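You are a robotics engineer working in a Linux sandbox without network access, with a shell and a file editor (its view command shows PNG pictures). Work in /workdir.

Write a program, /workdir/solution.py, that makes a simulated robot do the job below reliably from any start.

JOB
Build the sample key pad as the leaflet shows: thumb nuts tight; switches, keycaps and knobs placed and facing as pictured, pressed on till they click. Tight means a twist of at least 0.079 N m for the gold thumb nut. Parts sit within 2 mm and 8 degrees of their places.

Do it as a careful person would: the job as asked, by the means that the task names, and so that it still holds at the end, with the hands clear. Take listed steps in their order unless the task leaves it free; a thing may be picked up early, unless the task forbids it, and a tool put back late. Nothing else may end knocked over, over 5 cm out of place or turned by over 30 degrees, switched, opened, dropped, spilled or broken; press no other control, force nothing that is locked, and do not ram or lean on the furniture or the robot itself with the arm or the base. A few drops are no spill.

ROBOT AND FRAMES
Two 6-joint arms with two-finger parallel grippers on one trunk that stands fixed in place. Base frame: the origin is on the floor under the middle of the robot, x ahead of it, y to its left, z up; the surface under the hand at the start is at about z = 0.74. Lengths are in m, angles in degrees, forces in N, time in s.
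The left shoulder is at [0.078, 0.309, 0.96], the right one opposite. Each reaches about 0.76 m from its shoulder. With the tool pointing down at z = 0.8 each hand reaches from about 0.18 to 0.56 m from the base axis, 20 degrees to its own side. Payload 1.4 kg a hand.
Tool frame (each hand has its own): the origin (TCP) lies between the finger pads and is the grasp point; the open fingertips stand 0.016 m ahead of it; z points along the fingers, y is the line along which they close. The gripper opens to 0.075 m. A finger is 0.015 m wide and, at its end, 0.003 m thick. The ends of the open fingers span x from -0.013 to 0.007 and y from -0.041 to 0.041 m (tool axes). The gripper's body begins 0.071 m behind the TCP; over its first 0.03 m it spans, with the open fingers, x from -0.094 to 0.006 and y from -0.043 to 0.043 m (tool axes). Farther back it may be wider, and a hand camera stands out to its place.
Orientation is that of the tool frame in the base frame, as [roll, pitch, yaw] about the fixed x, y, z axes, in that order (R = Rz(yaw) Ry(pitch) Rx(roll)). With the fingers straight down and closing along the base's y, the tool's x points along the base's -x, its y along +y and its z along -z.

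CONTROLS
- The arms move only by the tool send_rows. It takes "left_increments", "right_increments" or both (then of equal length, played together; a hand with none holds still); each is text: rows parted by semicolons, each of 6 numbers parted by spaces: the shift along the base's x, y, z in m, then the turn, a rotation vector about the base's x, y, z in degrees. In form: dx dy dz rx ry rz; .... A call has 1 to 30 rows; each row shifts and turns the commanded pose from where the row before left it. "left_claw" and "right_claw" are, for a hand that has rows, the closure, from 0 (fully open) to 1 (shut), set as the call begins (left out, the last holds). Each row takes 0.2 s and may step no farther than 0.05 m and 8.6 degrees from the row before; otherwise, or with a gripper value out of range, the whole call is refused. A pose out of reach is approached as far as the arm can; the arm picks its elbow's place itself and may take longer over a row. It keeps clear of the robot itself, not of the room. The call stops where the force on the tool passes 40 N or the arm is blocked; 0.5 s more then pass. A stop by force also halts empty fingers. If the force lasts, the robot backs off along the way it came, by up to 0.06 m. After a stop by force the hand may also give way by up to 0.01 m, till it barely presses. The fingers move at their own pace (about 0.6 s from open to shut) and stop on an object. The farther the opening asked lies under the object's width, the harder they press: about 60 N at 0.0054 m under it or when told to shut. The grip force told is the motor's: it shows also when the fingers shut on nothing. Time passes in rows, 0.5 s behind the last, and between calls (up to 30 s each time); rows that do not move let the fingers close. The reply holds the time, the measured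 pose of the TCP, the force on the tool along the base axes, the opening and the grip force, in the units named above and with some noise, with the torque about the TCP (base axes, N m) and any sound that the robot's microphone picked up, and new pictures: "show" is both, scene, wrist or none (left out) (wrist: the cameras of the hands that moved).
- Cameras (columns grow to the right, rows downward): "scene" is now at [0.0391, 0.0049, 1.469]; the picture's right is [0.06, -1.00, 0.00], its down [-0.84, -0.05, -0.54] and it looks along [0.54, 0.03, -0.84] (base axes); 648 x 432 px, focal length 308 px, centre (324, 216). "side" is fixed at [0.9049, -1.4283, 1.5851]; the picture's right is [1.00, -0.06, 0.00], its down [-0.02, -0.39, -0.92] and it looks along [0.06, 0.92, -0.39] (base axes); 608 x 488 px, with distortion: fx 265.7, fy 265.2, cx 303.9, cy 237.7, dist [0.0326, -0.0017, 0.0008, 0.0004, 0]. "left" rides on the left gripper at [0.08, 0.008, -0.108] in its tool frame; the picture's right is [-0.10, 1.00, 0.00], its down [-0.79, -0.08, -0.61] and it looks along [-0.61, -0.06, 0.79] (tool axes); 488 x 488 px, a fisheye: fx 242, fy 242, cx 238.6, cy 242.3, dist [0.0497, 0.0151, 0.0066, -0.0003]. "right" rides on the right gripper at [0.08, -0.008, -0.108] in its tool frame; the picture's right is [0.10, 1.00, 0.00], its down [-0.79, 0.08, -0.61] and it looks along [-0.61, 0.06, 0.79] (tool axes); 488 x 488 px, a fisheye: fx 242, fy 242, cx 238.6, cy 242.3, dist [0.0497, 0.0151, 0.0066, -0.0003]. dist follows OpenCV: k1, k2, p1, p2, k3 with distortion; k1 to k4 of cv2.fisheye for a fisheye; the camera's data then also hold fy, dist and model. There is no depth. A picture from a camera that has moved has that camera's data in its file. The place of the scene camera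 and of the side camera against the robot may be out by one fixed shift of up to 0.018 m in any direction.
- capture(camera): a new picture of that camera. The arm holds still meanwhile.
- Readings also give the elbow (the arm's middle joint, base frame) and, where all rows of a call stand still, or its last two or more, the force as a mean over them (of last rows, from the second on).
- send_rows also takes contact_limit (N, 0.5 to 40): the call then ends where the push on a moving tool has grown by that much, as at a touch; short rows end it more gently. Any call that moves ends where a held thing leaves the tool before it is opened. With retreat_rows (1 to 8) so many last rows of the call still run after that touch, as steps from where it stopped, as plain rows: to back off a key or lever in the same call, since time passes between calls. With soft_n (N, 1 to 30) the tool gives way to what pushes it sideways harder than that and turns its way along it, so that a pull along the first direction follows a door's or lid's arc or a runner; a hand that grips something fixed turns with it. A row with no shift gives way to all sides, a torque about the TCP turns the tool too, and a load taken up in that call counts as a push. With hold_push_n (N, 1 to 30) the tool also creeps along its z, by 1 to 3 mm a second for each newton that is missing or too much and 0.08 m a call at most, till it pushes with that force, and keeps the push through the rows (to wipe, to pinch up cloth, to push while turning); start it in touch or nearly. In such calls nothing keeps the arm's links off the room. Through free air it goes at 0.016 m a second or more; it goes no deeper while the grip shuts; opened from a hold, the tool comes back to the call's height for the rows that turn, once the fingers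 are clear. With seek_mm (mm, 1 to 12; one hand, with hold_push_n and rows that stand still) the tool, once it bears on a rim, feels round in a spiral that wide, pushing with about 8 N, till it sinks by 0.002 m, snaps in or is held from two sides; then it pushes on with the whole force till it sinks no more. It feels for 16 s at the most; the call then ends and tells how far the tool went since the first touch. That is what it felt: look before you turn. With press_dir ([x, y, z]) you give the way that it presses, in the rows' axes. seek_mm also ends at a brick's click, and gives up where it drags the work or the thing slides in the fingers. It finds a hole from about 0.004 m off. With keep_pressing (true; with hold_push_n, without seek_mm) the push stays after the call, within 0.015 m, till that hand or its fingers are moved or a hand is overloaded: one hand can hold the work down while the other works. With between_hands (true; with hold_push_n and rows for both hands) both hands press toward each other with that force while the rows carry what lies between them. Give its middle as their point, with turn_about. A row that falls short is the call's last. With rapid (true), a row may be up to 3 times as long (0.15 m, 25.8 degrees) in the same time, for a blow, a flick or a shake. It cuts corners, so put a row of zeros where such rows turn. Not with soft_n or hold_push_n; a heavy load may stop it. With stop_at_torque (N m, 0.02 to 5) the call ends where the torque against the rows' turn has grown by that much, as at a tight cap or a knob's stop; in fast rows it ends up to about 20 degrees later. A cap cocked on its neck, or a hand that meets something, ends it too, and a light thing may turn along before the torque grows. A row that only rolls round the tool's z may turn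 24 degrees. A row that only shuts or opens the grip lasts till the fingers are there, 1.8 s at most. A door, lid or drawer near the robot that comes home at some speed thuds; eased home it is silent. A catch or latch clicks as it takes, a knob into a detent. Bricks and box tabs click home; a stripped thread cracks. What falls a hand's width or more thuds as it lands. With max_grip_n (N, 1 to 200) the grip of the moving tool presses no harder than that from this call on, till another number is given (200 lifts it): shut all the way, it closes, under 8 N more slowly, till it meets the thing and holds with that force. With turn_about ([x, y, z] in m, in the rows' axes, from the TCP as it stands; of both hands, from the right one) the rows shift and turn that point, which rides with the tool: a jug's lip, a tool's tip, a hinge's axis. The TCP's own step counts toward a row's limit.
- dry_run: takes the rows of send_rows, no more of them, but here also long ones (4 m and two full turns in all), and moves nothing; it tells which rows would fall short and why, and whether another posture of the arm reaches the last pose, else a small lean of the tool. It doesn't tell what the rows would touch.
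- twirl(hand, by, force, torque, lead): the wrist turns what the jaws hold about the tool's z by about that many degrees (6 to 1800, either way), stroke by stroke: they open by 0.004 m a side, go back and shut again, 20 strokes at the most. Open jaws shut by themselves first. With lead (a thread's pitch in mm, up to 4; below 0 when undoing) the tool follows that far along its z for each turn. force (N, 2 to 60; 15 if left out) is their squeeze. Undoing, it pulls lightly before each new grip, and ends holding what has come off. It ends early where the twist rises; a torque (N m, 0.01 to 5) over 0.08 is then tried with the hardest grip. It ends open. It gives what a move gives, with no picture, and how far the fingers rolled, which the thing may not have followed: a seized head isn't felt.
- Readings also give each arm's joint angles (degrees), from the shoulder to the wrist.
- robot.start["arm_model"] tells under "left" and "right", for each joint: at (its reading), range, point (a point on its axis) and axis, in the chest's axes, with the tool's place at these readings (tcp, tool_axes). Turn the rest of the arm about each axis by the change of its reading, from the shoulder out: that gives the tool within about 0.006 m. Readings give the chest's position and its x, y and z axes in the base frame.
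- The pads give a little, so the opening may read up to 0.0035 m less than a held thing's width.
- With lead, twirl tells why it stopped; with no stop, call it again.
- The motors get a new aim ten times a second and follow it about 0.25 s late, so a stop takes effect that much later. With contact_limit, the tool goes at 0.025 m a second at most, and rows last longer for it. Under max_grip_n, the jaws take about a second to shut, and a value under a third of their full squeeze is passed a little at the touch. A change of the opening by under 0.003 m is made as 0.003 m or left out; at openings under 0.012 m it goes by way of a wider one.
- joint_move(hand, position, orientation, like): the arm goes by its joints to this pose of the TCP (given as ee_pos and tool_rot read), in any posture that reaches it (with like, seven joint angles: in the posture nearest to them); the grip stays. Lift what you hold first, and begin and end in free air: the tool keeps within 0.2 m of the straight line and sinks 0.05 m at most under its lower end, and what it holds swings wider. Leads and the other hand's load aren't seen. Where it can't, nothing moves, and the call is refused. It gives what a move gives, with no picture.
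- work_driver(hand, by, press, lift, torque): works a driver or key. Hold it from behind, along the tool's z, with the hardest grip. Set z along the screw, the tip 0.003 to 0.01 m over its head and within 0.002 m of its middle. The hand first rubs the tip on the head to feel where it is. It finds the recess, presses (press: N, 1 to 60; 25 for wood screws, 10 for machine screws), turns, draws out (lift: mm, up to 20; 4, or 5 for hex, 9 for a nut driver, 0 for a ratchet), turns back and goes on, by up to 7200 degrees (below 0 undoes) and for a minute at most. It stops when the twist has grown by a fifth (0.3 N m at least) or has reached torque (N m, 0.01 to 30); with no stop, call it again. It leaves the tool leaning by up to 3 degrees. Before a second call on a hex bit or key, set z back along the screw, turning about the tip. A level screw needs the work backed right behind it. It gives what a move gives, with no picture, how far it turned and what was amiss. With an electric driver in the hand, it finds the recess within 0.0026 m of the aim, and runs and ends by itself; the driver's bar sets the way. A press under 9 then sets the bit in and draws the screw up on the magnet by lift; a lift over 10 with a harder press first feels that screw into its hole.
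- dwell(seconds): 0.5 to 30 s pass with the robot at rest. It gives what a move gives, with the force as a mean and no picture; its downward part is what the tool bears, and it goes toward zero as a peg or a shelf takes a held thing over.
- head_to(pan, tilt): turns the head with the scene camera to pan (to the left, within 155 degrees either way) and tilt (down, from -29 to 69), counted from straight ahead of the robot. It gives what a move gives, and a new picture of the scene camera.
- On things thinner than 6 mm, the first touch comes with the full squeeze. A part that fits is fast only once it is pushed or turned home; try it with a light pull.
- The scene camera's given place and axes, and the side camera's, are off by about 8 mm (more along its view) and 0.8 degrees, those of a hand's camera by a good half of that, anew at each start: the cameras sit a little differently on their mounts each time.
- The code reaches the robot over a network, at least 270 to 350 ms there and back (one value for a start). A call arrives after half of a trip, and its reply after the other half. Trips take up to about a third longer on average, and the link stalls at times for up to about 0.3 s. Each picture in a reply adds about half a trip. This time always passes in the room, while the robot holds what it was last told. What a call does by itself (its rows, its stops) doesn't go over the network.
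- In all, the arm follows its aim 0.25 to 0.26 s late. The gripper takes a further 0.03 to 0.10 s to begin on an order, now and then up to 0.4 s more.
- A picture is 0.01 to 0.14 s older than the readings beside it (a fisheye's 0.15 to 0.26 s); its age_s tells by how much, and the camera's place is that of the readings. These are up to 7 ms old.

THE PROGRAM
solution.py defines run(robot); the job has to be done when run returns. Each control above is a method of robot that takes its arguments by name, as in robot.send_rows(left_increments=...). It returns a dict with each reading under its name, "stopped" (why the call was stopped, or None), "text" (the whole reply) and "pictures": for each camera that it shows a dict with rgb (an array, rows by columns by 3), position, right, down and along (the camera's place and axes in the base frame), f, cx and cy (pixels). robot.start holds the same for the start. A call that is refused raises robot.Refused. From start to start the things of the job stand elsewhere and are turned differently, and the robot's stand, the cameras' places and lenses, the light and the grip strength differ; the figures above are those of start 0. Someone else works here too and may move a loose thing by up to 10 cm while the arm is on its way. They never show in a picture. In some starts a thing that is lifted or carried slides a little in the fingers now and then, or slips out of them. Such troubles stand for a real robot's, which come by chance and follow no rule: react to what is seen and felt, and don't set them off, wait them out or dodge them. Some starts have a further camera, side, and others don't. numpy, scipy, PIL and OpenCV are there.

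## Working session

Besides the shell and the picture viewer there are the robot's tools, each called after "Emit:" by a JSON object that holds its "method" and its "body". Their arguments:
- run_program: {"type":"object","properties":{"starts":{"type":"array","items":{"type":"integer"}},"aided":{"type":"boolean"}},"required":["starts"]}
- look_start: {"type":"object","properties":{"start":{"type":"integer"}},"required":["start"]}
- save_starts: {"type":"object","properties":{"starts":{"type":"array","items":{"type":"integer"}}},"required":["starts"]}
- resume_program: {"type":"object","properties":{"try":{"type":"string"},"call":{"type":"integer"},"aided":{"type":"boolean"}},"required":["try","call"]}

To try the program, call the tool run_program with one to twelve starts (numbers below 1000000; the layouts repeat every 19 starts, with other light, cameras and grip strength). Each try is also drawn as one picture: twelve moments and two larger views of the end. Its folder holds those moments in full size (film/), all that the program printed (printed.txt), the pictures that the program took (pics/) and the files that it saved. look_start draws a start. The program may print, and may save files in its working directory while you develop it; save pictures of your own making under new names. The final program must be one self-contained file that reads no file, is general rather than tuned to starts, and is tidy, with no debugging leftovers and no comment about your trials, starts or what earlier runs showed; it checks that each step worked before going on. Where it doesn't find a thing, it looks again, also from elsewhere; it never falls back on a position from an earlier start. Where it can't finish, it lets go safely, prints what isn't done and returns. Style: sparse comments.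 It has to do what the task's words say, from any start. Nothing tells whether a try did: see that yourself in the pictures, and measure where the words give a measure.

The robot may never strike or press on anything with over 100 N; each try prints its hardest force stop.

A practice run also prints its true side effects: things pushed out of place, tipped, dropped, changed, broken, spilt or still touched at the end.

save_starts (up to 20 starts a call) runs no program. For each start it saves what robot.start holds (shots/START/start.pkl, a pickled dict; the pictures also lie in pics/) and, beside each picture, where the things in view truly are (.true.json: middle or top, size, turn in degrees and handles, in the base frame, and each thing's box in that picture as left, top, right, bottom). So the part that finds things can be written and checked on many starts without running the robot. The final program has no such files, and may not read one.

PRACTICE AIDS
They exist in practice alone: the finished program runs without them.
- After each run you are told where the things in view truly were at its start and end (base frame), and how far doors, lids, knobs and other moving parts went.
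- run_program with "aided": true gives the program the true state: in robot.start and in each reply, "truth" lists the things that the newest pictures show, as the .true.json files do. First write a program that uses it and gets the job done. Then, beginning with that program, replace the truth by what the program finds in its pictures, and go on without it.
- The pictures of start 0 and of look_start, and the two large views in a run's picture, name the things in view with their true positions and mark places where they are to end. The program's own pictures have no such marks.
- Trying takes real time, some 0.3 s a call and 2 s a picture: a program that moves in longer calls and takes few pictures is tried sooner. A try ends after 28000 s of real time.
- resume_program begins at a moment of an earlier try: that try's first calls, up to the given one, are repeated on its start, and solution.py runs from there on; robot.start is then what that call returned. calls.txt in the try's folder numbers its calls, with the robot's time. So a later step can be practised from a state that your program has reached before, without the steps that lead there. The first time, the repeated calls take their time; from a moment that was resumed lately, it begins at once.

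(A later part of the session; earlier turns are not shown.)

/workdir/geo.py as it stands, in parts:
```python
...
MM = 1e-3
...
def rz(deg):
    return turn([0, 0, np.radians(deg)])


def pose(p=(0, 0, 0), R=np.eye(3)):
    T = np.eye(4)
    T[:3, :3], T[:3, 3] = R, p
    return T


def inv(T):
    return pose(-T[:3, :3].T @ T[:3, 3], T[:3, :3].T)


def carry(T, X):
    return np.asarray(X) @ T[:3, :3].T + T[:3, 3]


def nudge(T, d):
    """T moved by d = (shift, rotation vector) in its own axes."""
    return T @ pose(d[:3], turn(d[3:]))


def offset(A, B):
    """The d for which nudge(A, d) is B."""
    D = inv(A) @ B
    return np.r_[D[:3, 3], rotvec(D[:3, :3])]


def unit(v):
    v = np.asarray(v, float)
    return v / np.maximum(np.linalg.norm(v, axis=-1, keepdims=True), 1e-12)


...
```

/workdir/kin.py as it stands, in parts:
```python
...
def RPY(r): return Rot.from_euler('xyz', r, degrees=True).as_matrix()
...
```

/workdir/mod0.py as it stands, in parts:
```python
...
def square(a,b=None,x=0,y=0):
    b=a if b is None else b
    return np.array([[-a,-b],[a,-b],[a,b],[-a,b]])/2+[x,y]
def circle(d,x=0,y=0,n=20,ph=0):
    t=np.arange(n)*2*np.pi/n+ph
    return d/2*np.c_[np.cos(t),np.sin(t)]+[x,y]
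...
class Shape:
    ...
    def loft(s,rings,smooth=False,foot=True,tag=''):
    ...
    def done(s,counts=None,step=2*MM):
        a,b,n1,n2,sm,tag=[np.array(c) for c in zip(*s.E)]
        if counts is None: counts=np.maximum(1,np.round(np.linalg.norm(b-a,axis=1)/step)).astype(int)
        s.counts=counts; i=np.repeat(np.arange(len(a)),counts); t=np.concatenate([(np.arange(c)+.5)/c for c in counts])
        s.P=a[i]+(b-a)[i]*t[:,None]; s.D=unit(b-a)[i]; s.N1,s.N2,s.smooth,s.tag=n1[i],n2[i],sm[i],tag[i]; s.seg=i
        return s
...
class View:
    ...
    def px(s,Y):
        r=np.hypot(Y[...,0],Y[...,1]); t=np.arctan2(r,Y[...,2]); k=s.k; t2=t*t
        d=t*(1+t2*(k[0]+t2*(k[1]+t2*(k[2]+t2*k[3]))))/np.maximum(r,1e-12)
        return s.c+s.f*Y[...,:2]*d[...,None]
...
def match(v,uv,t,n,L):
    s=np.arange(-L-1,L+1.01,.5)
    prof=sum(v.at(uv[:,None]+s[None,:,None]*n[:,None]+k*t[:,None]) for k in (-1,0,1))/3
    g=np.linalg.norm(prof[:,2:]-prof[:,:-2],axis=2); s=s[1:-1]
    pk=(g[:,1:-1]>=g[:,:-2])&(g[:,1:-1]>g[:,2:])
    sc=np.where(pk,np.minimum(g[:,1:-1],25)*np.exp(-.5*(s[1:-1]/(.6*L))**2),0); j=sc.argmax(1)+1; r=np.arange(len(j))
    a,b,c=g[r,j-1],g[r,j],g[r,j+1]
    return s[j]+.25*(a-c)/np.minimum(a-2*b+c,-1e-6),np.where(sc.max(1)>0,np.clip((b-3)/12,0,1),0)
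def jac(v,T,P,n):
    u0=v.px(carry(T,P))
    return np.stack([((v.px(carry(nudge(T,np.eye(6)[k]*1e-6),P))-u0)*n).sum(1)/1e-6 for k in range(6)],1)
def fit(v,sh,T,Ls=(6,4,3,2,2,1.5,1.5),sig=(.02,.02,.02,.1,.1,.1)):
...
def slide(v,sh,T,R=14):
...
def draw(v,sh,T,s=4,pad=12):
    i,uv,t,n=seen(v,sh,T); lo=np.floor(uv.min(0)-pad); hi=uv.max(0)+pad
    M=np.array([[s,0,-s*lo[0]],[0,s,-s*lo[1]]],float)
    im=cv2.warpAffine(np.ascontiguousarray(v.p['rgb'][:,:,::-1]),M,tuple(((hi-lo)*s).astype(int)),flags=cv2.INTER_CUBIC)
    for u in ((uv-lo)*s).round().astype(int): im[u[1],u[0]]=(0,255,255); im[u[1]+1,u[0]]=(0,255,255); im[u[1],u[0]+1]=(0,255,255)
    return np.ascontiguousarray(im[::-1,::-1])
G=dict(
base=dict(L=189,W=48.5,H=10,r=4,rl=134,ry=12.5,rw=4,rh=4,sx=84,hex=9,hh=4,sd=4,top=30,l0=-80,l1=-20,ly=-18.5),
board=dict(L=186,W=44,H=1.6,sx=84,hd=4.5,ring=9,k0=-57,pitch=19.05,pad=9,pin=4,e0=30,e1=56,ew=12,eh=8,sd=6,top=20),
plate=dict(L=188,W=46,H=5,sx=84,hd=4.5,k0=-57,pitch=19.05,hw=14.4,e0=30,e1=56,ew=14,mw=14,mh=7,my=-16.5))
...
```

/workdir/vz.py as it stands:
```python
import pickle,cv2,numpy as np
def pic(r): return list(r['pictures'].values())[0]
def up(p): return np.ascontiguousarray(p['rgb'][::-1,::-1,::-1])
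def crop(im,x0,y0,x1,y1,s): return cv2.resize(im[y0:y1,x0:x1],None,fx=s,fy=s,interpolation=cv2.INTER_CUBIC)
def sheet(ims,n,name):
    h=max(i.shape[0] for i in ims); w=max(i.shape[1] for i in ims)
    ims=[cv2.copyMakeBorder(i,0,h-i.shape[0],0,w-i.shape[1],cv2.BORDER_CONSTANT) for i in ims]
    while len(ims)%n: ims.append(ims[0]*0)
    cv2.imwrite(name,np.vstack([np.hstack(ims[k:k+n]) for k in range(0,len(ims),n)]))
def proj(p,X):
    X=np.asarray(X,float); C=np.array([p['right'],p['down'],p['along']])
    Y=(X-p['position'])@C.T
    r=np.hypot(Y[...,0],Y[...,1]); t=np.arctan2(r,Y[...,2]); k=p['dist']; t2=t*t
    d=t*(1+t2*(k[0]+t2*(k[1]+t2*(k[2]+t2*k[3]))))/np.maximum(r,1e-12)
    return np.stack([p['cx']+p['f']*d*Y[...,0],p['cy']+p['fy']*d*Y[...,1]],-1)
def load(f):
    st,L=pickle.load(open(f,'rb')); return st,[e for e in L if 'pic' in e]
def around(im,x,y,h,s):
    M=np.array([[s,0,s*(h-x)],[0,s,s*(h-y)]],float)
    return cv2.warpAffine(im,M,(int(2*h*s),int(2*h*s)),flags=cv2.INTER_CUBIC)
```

View /workdir/v/a.png

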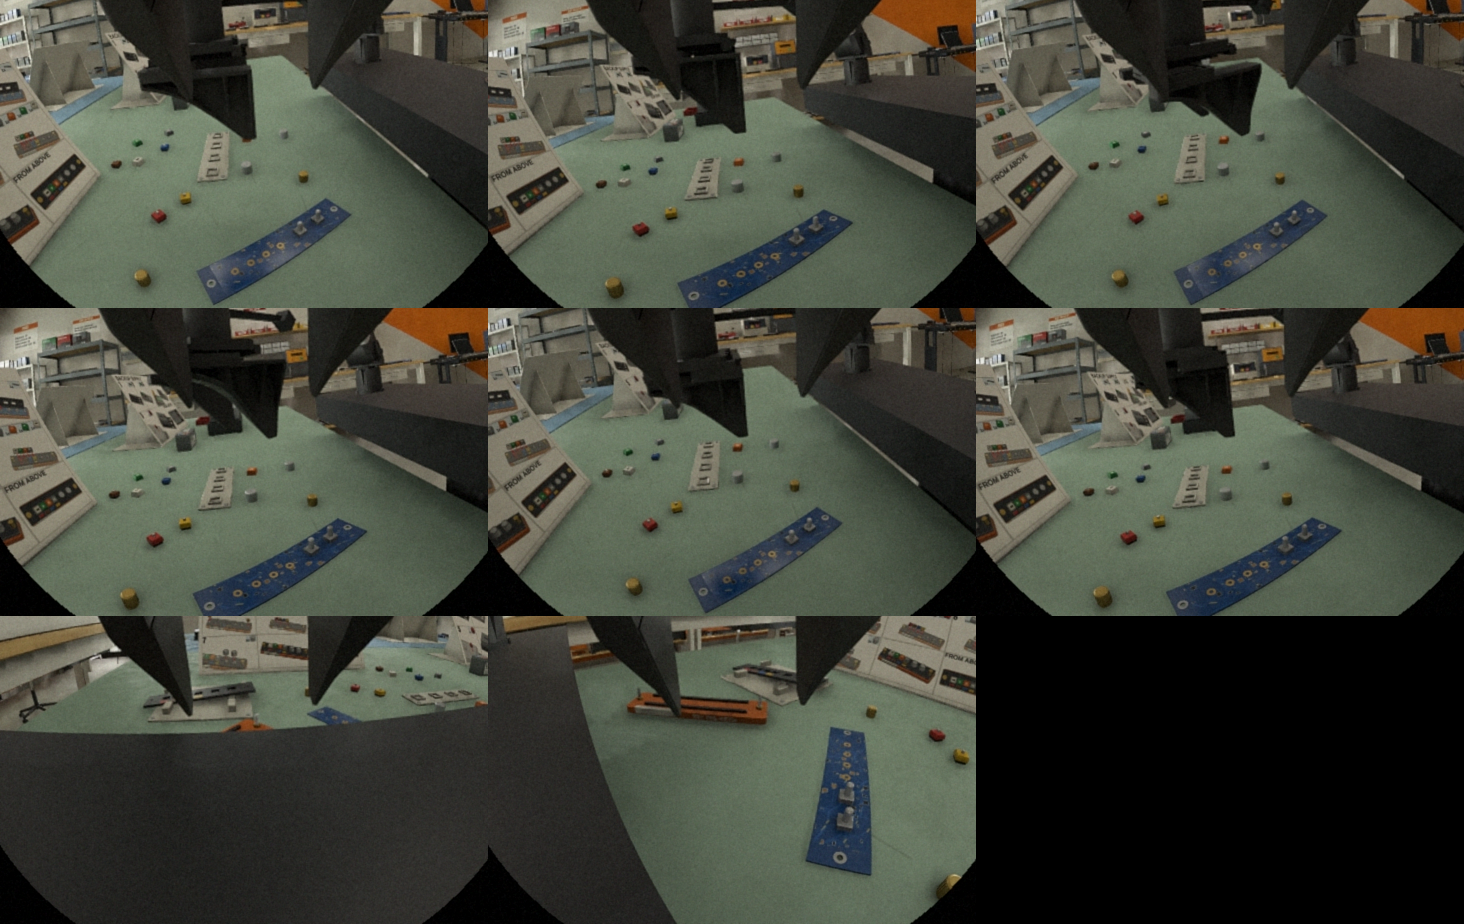

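```bash
cd /workdir; python3 -c "
import pickle,numpy as np
st,L=pickle.load(open('runs/007_start18/log.pkl','rb'))
seen=set()
for e in L[:45]:
    if 'cp' in e:
        x=[l for l in e['r']['text'].split('\n') if not l.startswith(('left_','right_','chest','head','time')) and 'allow' not in l]
        if x or e['r']['stopped']: print(e['side'],e['cp'],e['r']['stopped'],x,[k for k in e['r'] if not k.startswith(('left','right'))])
"
```

```text
left [0.22 0.2  0.83] None ["left hand out of reach, approached as far as the arm can: row 5 (row 5: the arm would meet the robot's body; short by 0.017 m and 7.0 degrees)"] ['stopped', 'text', 'time_s', 'chest position', 'chest axes', 'head pan, tilt', 'pictures']
left [0.22 0.33 0.83] None ["left hand out of reach, approached as far as the arm can: row 1 (row 1: the arm would meet the robot's body; short by 0.019 m and 7.0 degrees)"] ['stopped', 'text', 'time_s', 'chest position', 'chest axes', 'head pan, tilt', 'pictures']
left [0.22 0.33 0.79] None ["left hand out of reach, approached as far as the arm can: row 1 (row 1: the arm would meet the robot's body; short by 0.02 m and 0.0 degrees)"] ['stopped', 'text', 'time_s', 'chest position', 'chest axes', 'head pan, tilt', 'pictures']
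left [0.24 0.16 0.83] None ['left hand out of reach, approached as far as the arm can: row 8 (row 8: joint 6 at its end (1 is at the shoulder); short by 0.005 m and 3.0 degrees)'] ['stopped', 'text', 'time_s', 'chest position', 'chest axes', 'head pan, tilt', 'pictures']
```

```bash
cd /workdir; rm v/a.png; python3 -c "
from vz import *
st,P=load('runs/007_start18/log.pkl')
br=lambda im:(255*(im/255.)**.55).astype(np.uint8)
ims=[br(around(up(P[i]['pic']),x,y,45,4)) for i,x,y in ((0,225,285),(3,245,270),(5,225,270))]
st,Q=load('runs/004_start18/log.pkl')
ims+=[br(around(up(Q[40]['pic']),180,240,45,4)),br(around(up(Q[40]['pic']),330,235,45,4)),br(around(up(Q[44]['pic']),255,240,45,4))]
for i in (9,10,11,19,21,14):
    e=P[i]; c=[t['centre'] for t in e['truth'] if t['name']==e['tag']][0]
    x,y=487-proj(e['pic'],c); ims.append(around(up(e['pic']),x,y+4,30,6))
sheet(ims,4,'v/a.png')
" && echo ok
```

```text
ok
```

View /workdir/v/a.png

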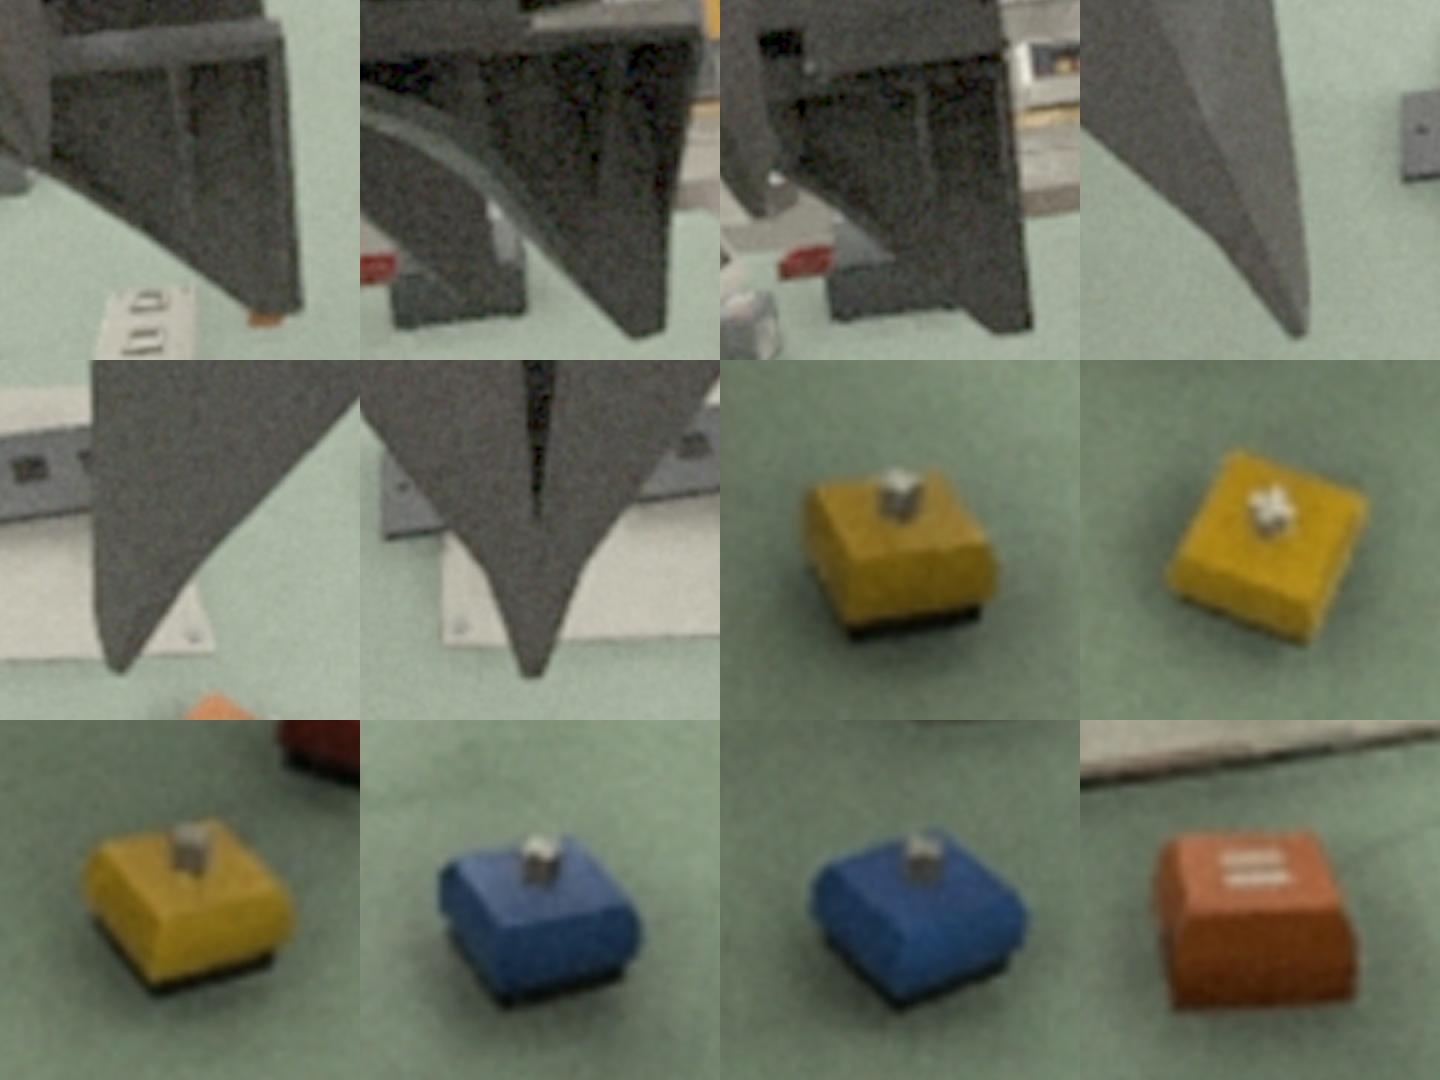

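```bash
cd /workdir; cat >> mod0.py <<'E'
G.update(switch=dict(L=15.6,fw=13.9,z0=5,z1=8,z2=11,tw=13,cw=4,top=15),
 cap=dict(L=18,z1=5,top=10,tw=14.5), nut=dict(L=14,z1=14,top=15,tw=12.5,bw=14), knob=dict(L=18,z1=15,top=16,mw=16.5,tw=15),
 finger=dict(L=0,t0=2,x0=0,zk=-2,tk=6,xk0=-14,xk1=6.5,tb=20,xb0=-40,xb1=6.5))
_b=build
def build(name,g,w=75):
    s=Shape()
    if name=='switch':
        s.loft([(0,square(g['fw'])),(g['z0'],square(g['fw']))]); s.loft([(g['z0'],square(g['L'])),(g['z1'],square(g['L'])),(g['z2'],square(g['tw']))])
        s.loft([(g['z2'],square(g['cw'],1.3)),(g['top'],square(g['cw'],1.3))]); s.loft([(g['z2'],square(1.3,g['cw'])),(g['top'],square(1.3,g['cw']))])
    elif name=='cap': s.loft([(0,square(g['L'])),(g['z1'],square(g['L'])),(g['top'],square(g['tw']))])
    elif name=='nut': s.loft([(0,circle(g['bw'],n=32)),(g['z1'],circle(g['L'],n=32)),(g['top'],circle(g['tw'],n=32))],True)
    elif name=='knob': s.loft([(0,circle(g['L'],n=32)),(g['z1'],circle(g['mw'],n=32)),(g['top'],circle(g['tw'],n=32))],True)
    elif name=='finger':
        for sg in (1,-1):
            ring=lambda a,b,t:square(b-a,t,(a+b)/2,sg*(w/2+t/2))
            s.loft([(-30,ring(g['xb0'],g['xb1'],g['tb'])),(g['zk'],ring(g['xk0'],g['xk1'],g['tk']))],foot=False)
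            s.loft([(g['zk'],ring(g['xk0'],g['xk1'],g['tk'])),(16,ring(g['x0'],6.5,g['t0']))],foot=False)
    else: return _b(name,g)
    return s
_s=seen
def seen(v,sh,T):
    i,uv,t,n=_s(v,sh,T)
    if getattr(sh,'outline',0):
        e=unit(inv(T)[:3,3]-sh.P[i]); k=((e*sh.N1[i]).sum(1)*(e*sh.N2[i]).sum(1)<0)&((np.abs(sh.D[i,2])>.3)|(sh.P[i,2]>.015)); return i[k],uv[k],t[k],n[k]
    return i,uv,t,n
E
cat > an5.py <<'E'
from mod0 import *
from vz import *
from kin import RPY
np.set_printoptions(precision=2,suppress=True,linewidth=170)
rng=np.random.default_rng(0)
def refine(name,g,items,mk,sig):
    keys=[k for k in g if k!='L']
    for rnd in range(10):
        H=np.eye(len(keys))*.5; b=np.zeros(len(keys)); cache={}
        for it in items:
            w_=it.get('w',0)
            if w_ not in cache:
                sh=mk(g,w_,None); cache[w_]=sh,[mk({**g,k:g[k]+.01},w_,sh.counts).P-sh.P for k in keys]
            sh,dP=cache[w_]; v=it['v']
            T,it['q'],x=fit(v,sh,it['T0'] if name=='finger' and rnd<0 else it['T'],Ls=(4,3,3) if rnd<4 else (2,1.5,1.5),sig=sig); i,uv,n,w,r,_=x; it['T']=T; it['sh']=sh
            u0=v.px(carry(T,sh.P[i])); J=jac(v,T,sh.P[i],n); S=np.stack([((v.px(carry(T,sh.P[i]+d[i]))-u0)*n).sum(1)/.01 for d in dP],1)
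            S=S-J@np.linalg.solve((J.T*w)@J+np.diag(1/np.array(sig)**2),(J.T*w)@S); H+=(S.T*w)@S; b+=(S.T*w)@r; it['rms']=np.sqrt((w*r*r).sum()/w.sum())
        for k,x in zip(keys,np.linalg.solve(H,b)): g[k]+=x*1.2
    print(name,{k:round(float(x),2) for k,x in g.items()},len(items),np.median([it['q'] for it in items]),np.median([it['rms'] for it in items]))
ims=[]
runs=[load(f'runs/{r}/log.pkl')[1] for r in ('004_start18','004_start9','007_start18')]
def mkf(g,w,c):
    s=build('finger',g,w).done(c,step=MM); s.outline=1; return s
items=[]
for P in runs:
    for e in P:
        if e['tag']=='fingers':
            r=e['r'];s=e['side']; v=View(e['pic']); T=inv(v.read)@pose(r[s+'_ee_pos'],RPY(r[s+'_tool_rot'])); w=r[s+'_width']*1e3; sh=mkf(G['finger'],w,None)
            if w<5: continue
            T0=T; T,_=slide(v,sh,T,16); T,q,_=fit(v,sh,T,(8,6,6,4,4,3),sig=(.01,.01,.01,1e-3,1e-3,1e-3)); T[:3,:3]=T0[:3,:3]; items.append(dict(v=v,T=T,T0=T0,w=w,s=s))
refine('finger',dict(G['finger']),items,mkf,(.01,.01,.01,2e-4,2e-4,2e-4))
for it in items: print(it['s'],it['w'],offset(it['T0'],it['T'])[:3]*1e3,round(it['q'],2))
ims.append(draw(items[0]['v'],items[0]['sh'],items[0]['T'],3))
for name,word in (('switch','key switch'),('cap','keycap'),('nut','gold'),('knob','plain')):
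    g=dict(G[name]); sh=build(name,g).done(step=MM); items=[]
    for P in runs:
        for e in P:
            if e['side']!='right': continue
            v=None
            for t in e['truth']:
                if word not in t['name']: continue
                v=v or View(e['pic']); T=inv(v.read)@pose([*t['centre'][:2],.74],rz(t['yaw'])); u=v.px(T[:3,3])
                if np.linalg.norm(T[:3,3])>.15 or u.min()<30 or u[1]>195 or np.linalg.norm(u-v.c)>235: continue
                T,_=slide(v,sh,T,24); best=(0,0)
                for s in (.88,.94,1,1.06,1.12):
                    T1=T.copy(); T1[:3,3]*=s; T1,_=slide(v,sh,T1,4); T1,q,_=fit(v,sh,T1,(4,3,3,2,2),sig=(.01,.01,.01,.02,.02,.1))
                    if q>best[0]: best=(q,T1)
                if best[0]>.4: items.append(dict(v=v,T=best[1]))
    refine(name,g,items,lambda g,w,c:build(name,g).done(c,step=MM),(.01,.01,.01,.01,.01,.05))
    ims.append(np.hstack([cv2.resize(draw(it['v'],it['sh'],it['T'],6,5),(220,220)) for it in items[-3:]]))
sheet(ims,2,'v/a.png')
E
export OMP_NUM_THREADS=1 OPENBLAS_NUM_THREADS=1; time python3 an5.py
```

```text
finger {'L': 0.0, 't0': 2.69, 'x0': -3.51, 'zk': -2.68, 'tk': 5.64, 'xk0': -18.47, 'xk1': 7.22, 'tb': 15.8, 'xb0': -33.26, 'xb1': 8.52} 16 0.6338255703449249 0.1765298413196026
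left 75.1 [-2.9  -2.11  2.03] 0.62
left 52.900000000000006 [-2.81 -2.11  1.93] 0.67
left 30.0 [-2.   -2.03  0.19] 0.67
left 15.100000000000001 [-0.02 -2.12  1.49] 0.64
right 75.1 [ 0.27 -1.79 -4.09] 0.69
right 52.900000000000006 [ 2.5  -1.93 -3.25] 0.68
right 30.0 [ 2.84 -1.7  -3.79] 0.66
right 15.100000000000001 [ 2.75 -1.77 -3.62] 0.59
left 74.89999999999999 [-3.94 -0.82  1.32] 0.7
left 53.0 [-4.1  -0.52  1.1 ] 0.62
left 29.9 [-0.82  0.26 -4.63] 0.61
left 15.100000000000001 [-1.14 -0.05 -0.26] 0.66
right 74.89999999999999 [-0.42  0.02  2.2 ] 0.61
right 53.0 [-0.28  0.32  1.75] 0.61
right 29.9 [ 2.96 -0.37 -5.4 ] 0.51
right 15.100000000000001 [-0.27  0.13  1.14] 0.51
switch {'L': 15.6, 'fw': 14.23, 'z0': 3.14, 'z1': 7.4, 'z2': 9.97, 'tw': 13.5, 'cw': 4.04, 'top': 13.99} 4 0.7432205080986023 0.18394252863345445
cap {'L': 18.0, 'z1': 7.15, 'top': 10.73, 'tw': 14.58} 4 0.8588013648986816 0.12498534985512261
nut {'L': 14.0, 'z1': 13.18, 'top': 14.19, 'tw': 14.22, 'bw': 14.24} 3 0.8314968943595886 0.1519800097118633
knob {'L': 18.0, 'z1': 14.98, 'top': 16.28, 'mw': 16.73, 'tw': 15.26} 7 0.6169582009315491 0.1787028003732844
real	0m4.751s
user	0m4.429s
sys	0m0.301s
```

View /workdir/v/a.png

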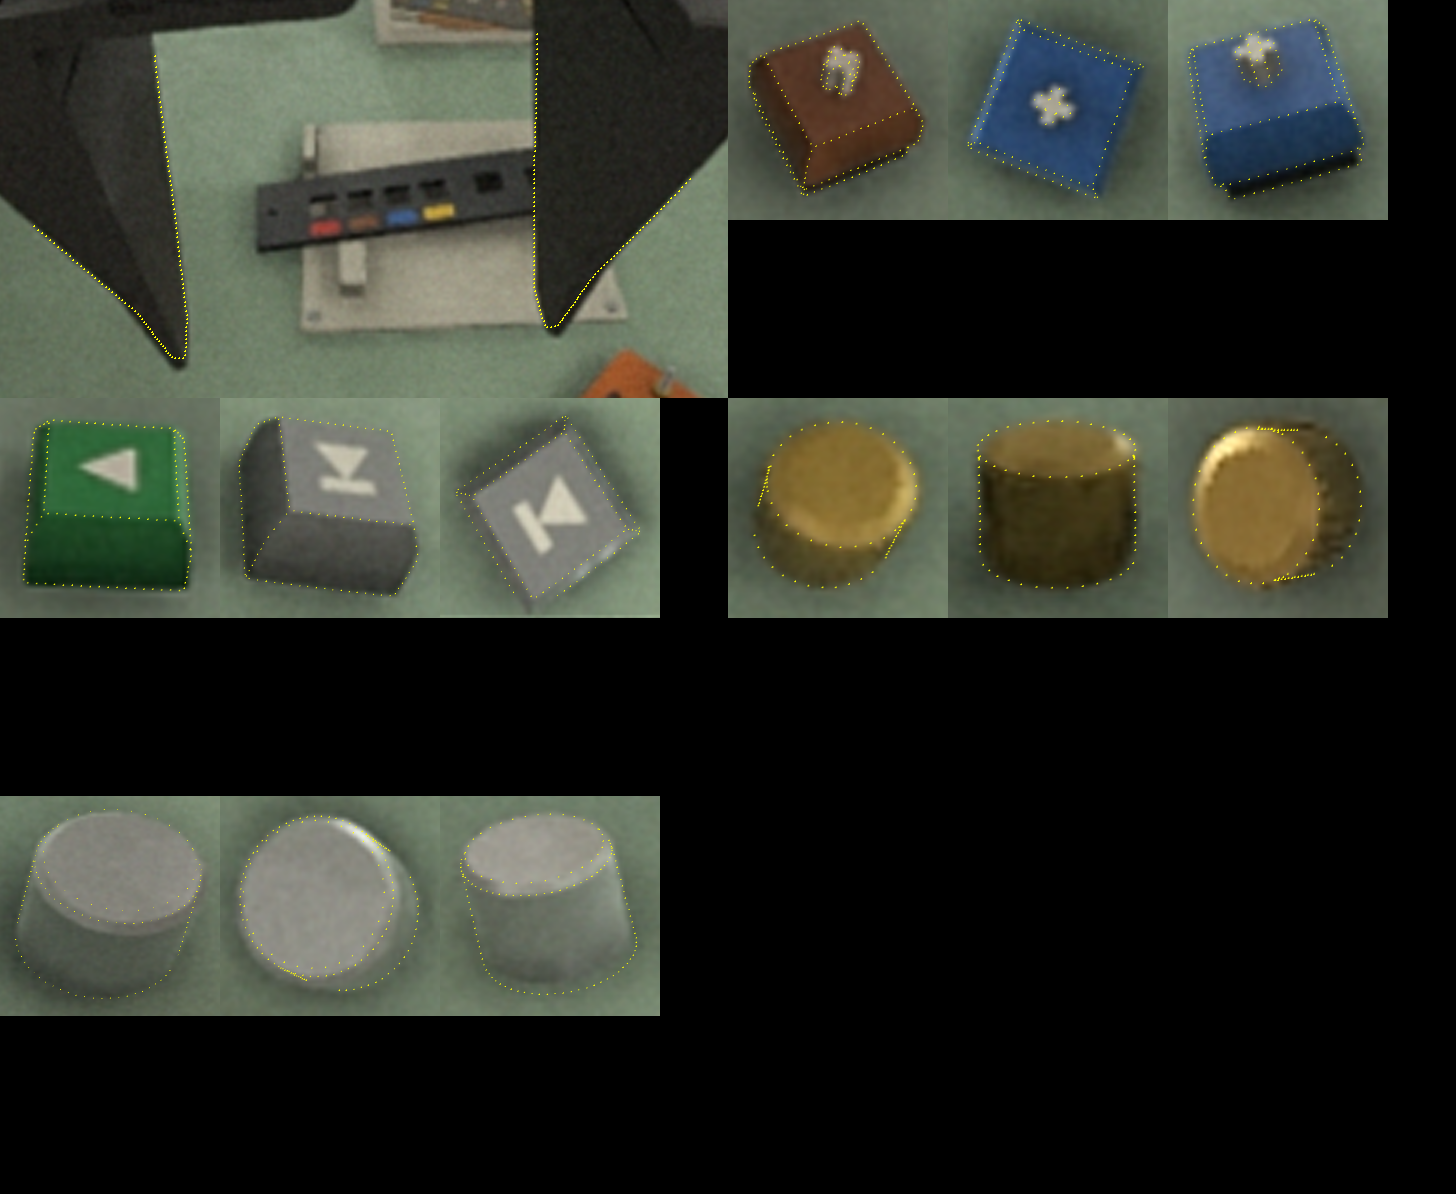

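```bash
cd /workdir; cat > an6.py <<'E'
from mod0 import *
from vz import *
from kin import RPY
np.set_printoptions(precision=2,suppress=True,linewidth=170)
runs=[load(f'runs/{r}/log.pkl')[1] for r in ('004_start18','004_start9')]
def mkf(g,w,c):
    s=build('finger',g,w).done(c,step=.6*MM); s.outline=1; return s
g={'L': 0.0, 't0': 2.2, 'x0': -1, 'zk': -2., 'tk': 5.64, 'xk0': -16, 'xk1': 6.5, 'tb': 15.8, 'xb0': -33.26, 'xb1': 6.5}
groups={}
for n,P in enumerate(runs):
    for e in P:
        if e['tag']=='fingers':
            r=e['r'];s=e['side']; v=View(e['pic']); T=inv(v.read)@pose(r[s+'_ee_pos'],RPY(r[s+'_tool_rot'])); w=r[s+'_width']*1e3
            if w>5: groups.setdefault((n,s),dict(T0=T,items=[]))['items'].append((v,w))
for k,gr in groups.items():
    v,w=gr['items'][0]; sh=mkf(g,w,None); best=(0,0)
    for dx in (-4,-2,0,2,4):
      for dz in (-4,0,4):
        T,_=slide(v,sh,nudge(gr['T0'],np.array([dx,0,dz,0,0,0])*MM),10); T[:3,:3]=gr['T0'][:3,:3]; T,q,x=fit(v,sh,T,(4,3,2),sig=(.01,.01,.01,1e-4,1e-4,1e-4))
        tip=sh.P[x[0],2]>.013; q+=(np.abs(x[4][tip])<.7).mean()
        if q>best[0]: best=(q,T)
    gr['T']=best[1]
keys=[k for k in g if k not in('L','xk1')]
for rnd in range(14):
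    N=len(keys); H=np.zeros((N+24,N+24)); H[:N,:N]=np.eye(N)*.3; b=np.zeros(N+24)
    for j,gr in enumerate(groups.values()):
        T=gr['T']; sl=np.r_[np.arange(N),N+6*j+np.arange(6)]; W=1/np.array([.01]*3+[.002]*3)**2
        H[sl[N:],sl[N:]]+=W; b[sl[N:]]-=W*offset(gr['T0'],T); rs=[]
        for v,w_ in gr['items']:
            sh=mkf(g,w_,None); dP=[mkf({**g,k:g[k]+.01},w_,sh.counts).P-sh.P for k in keys]
            i,uv,t,n=seen(v,sh,T); L=4 if rnd<6 else 2; r,w=match(v,uv,t,n,L); w=w/(1+(r/(.4*L))**2)**2*np.where(sh.P[i,2]>.015,4,1)*(sh.P[i,2]>-.02)
            S=np.c_[np.stack([((v.px(carry(T,sh.P[i]+d[i]))-uv)*n).sum(1)/.01 for d in dP],1),jac(v,T,sh.P[i],n)]
            H[np.ix_(sl,sl)]+=(S.T*w)@S; b[sl]+=(S.T*w)@r; rs.append(np.sqrt((w*r*r).sum()/w.sum()))
        gr['rs']=rs
    d=np.linalg.solve(H,b)
    for k,x in zip(keys,d): g[k]+=x
    for j,gr in enumerate(groups.values()): gr['T']=nudge(gr['T'],d[N+6*j:N+6*j+6])
print({k:round(float(x),2) for k,x in g.items()})
for k,gr in groups.items():
    print(k,offset(gr['T0'],gr['T'])*[1e3,1e3,1e3,57,57,57],np.array(gr['rs']),[offset(gr['T'],fit(v,mkf(g,w,None),gr['T'],(2,2),sig=(.01,.01,.01,1e-4,1e-4,1e-4))[0])[:3]*1e3 for v,w in gr['items']])
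E
export OMP_NUM_THREADS=1 OPENBLAS_NUM_THREADS=1; time python3 an6.py
```

```text
{'L': 0.0, 't0': 2.69, 'x0': -5.27, 'zk': -10.76, 'tk': 7.56, 'xk0': -25.61, 'xk1': 6.5, 'tb': 14.79, 'xb0': -32.73, 'xb1': 7.13}
(0, 'left') [-0.71 -2.21  2.35  0.23  0.05 -0.07] [0.21 0.19 0.18 0.22] [array([-0.17, -0.  ,  0.36]), array([ 0.24,  0.08, -0.47]), array([ 0.18,  0.02, -0.33]), array([ 0.59,  0.09, -1.07])]
(0, 'right') [ 2.78 -1.75 -4.18  0.01  0.18  0.03] [0.21 0.2  0.17 0.21] [array([-0.15,  0.02,  0.23]), array([ 0.16, -0.06, -0.43]), array([ 0.1 , -0.04, -0.24]), array([-0.02, -0.01, -0.12])]
(1, 'left') [-1.76 -0.79  1.29  0.08 -0.08  0.1 ] [0.17 0.19 0.18 0.2 ] [array([-0.07, -0.02,  0.35]), array([-0.02,  0.01,  0.13]), array([ 0.44,  0.05, -0.65]), array([ 0.52,  0.1 , -0.83])]
(1, 'right') [ 1.15  0.08  1.33  0.49 -0.13 -0.3 ] [0.21 0.21 0.23 0.23] [array([-0.03,  0.04,  0.29]), array([ 0.02, -0.02, -0.  ]), array([ 0.17,  0.07, -0.06]), array([ 0.44, -0.02, -0.75])]
real	0m3.722s
user	0m3.362s
sys	0m0.356s
```

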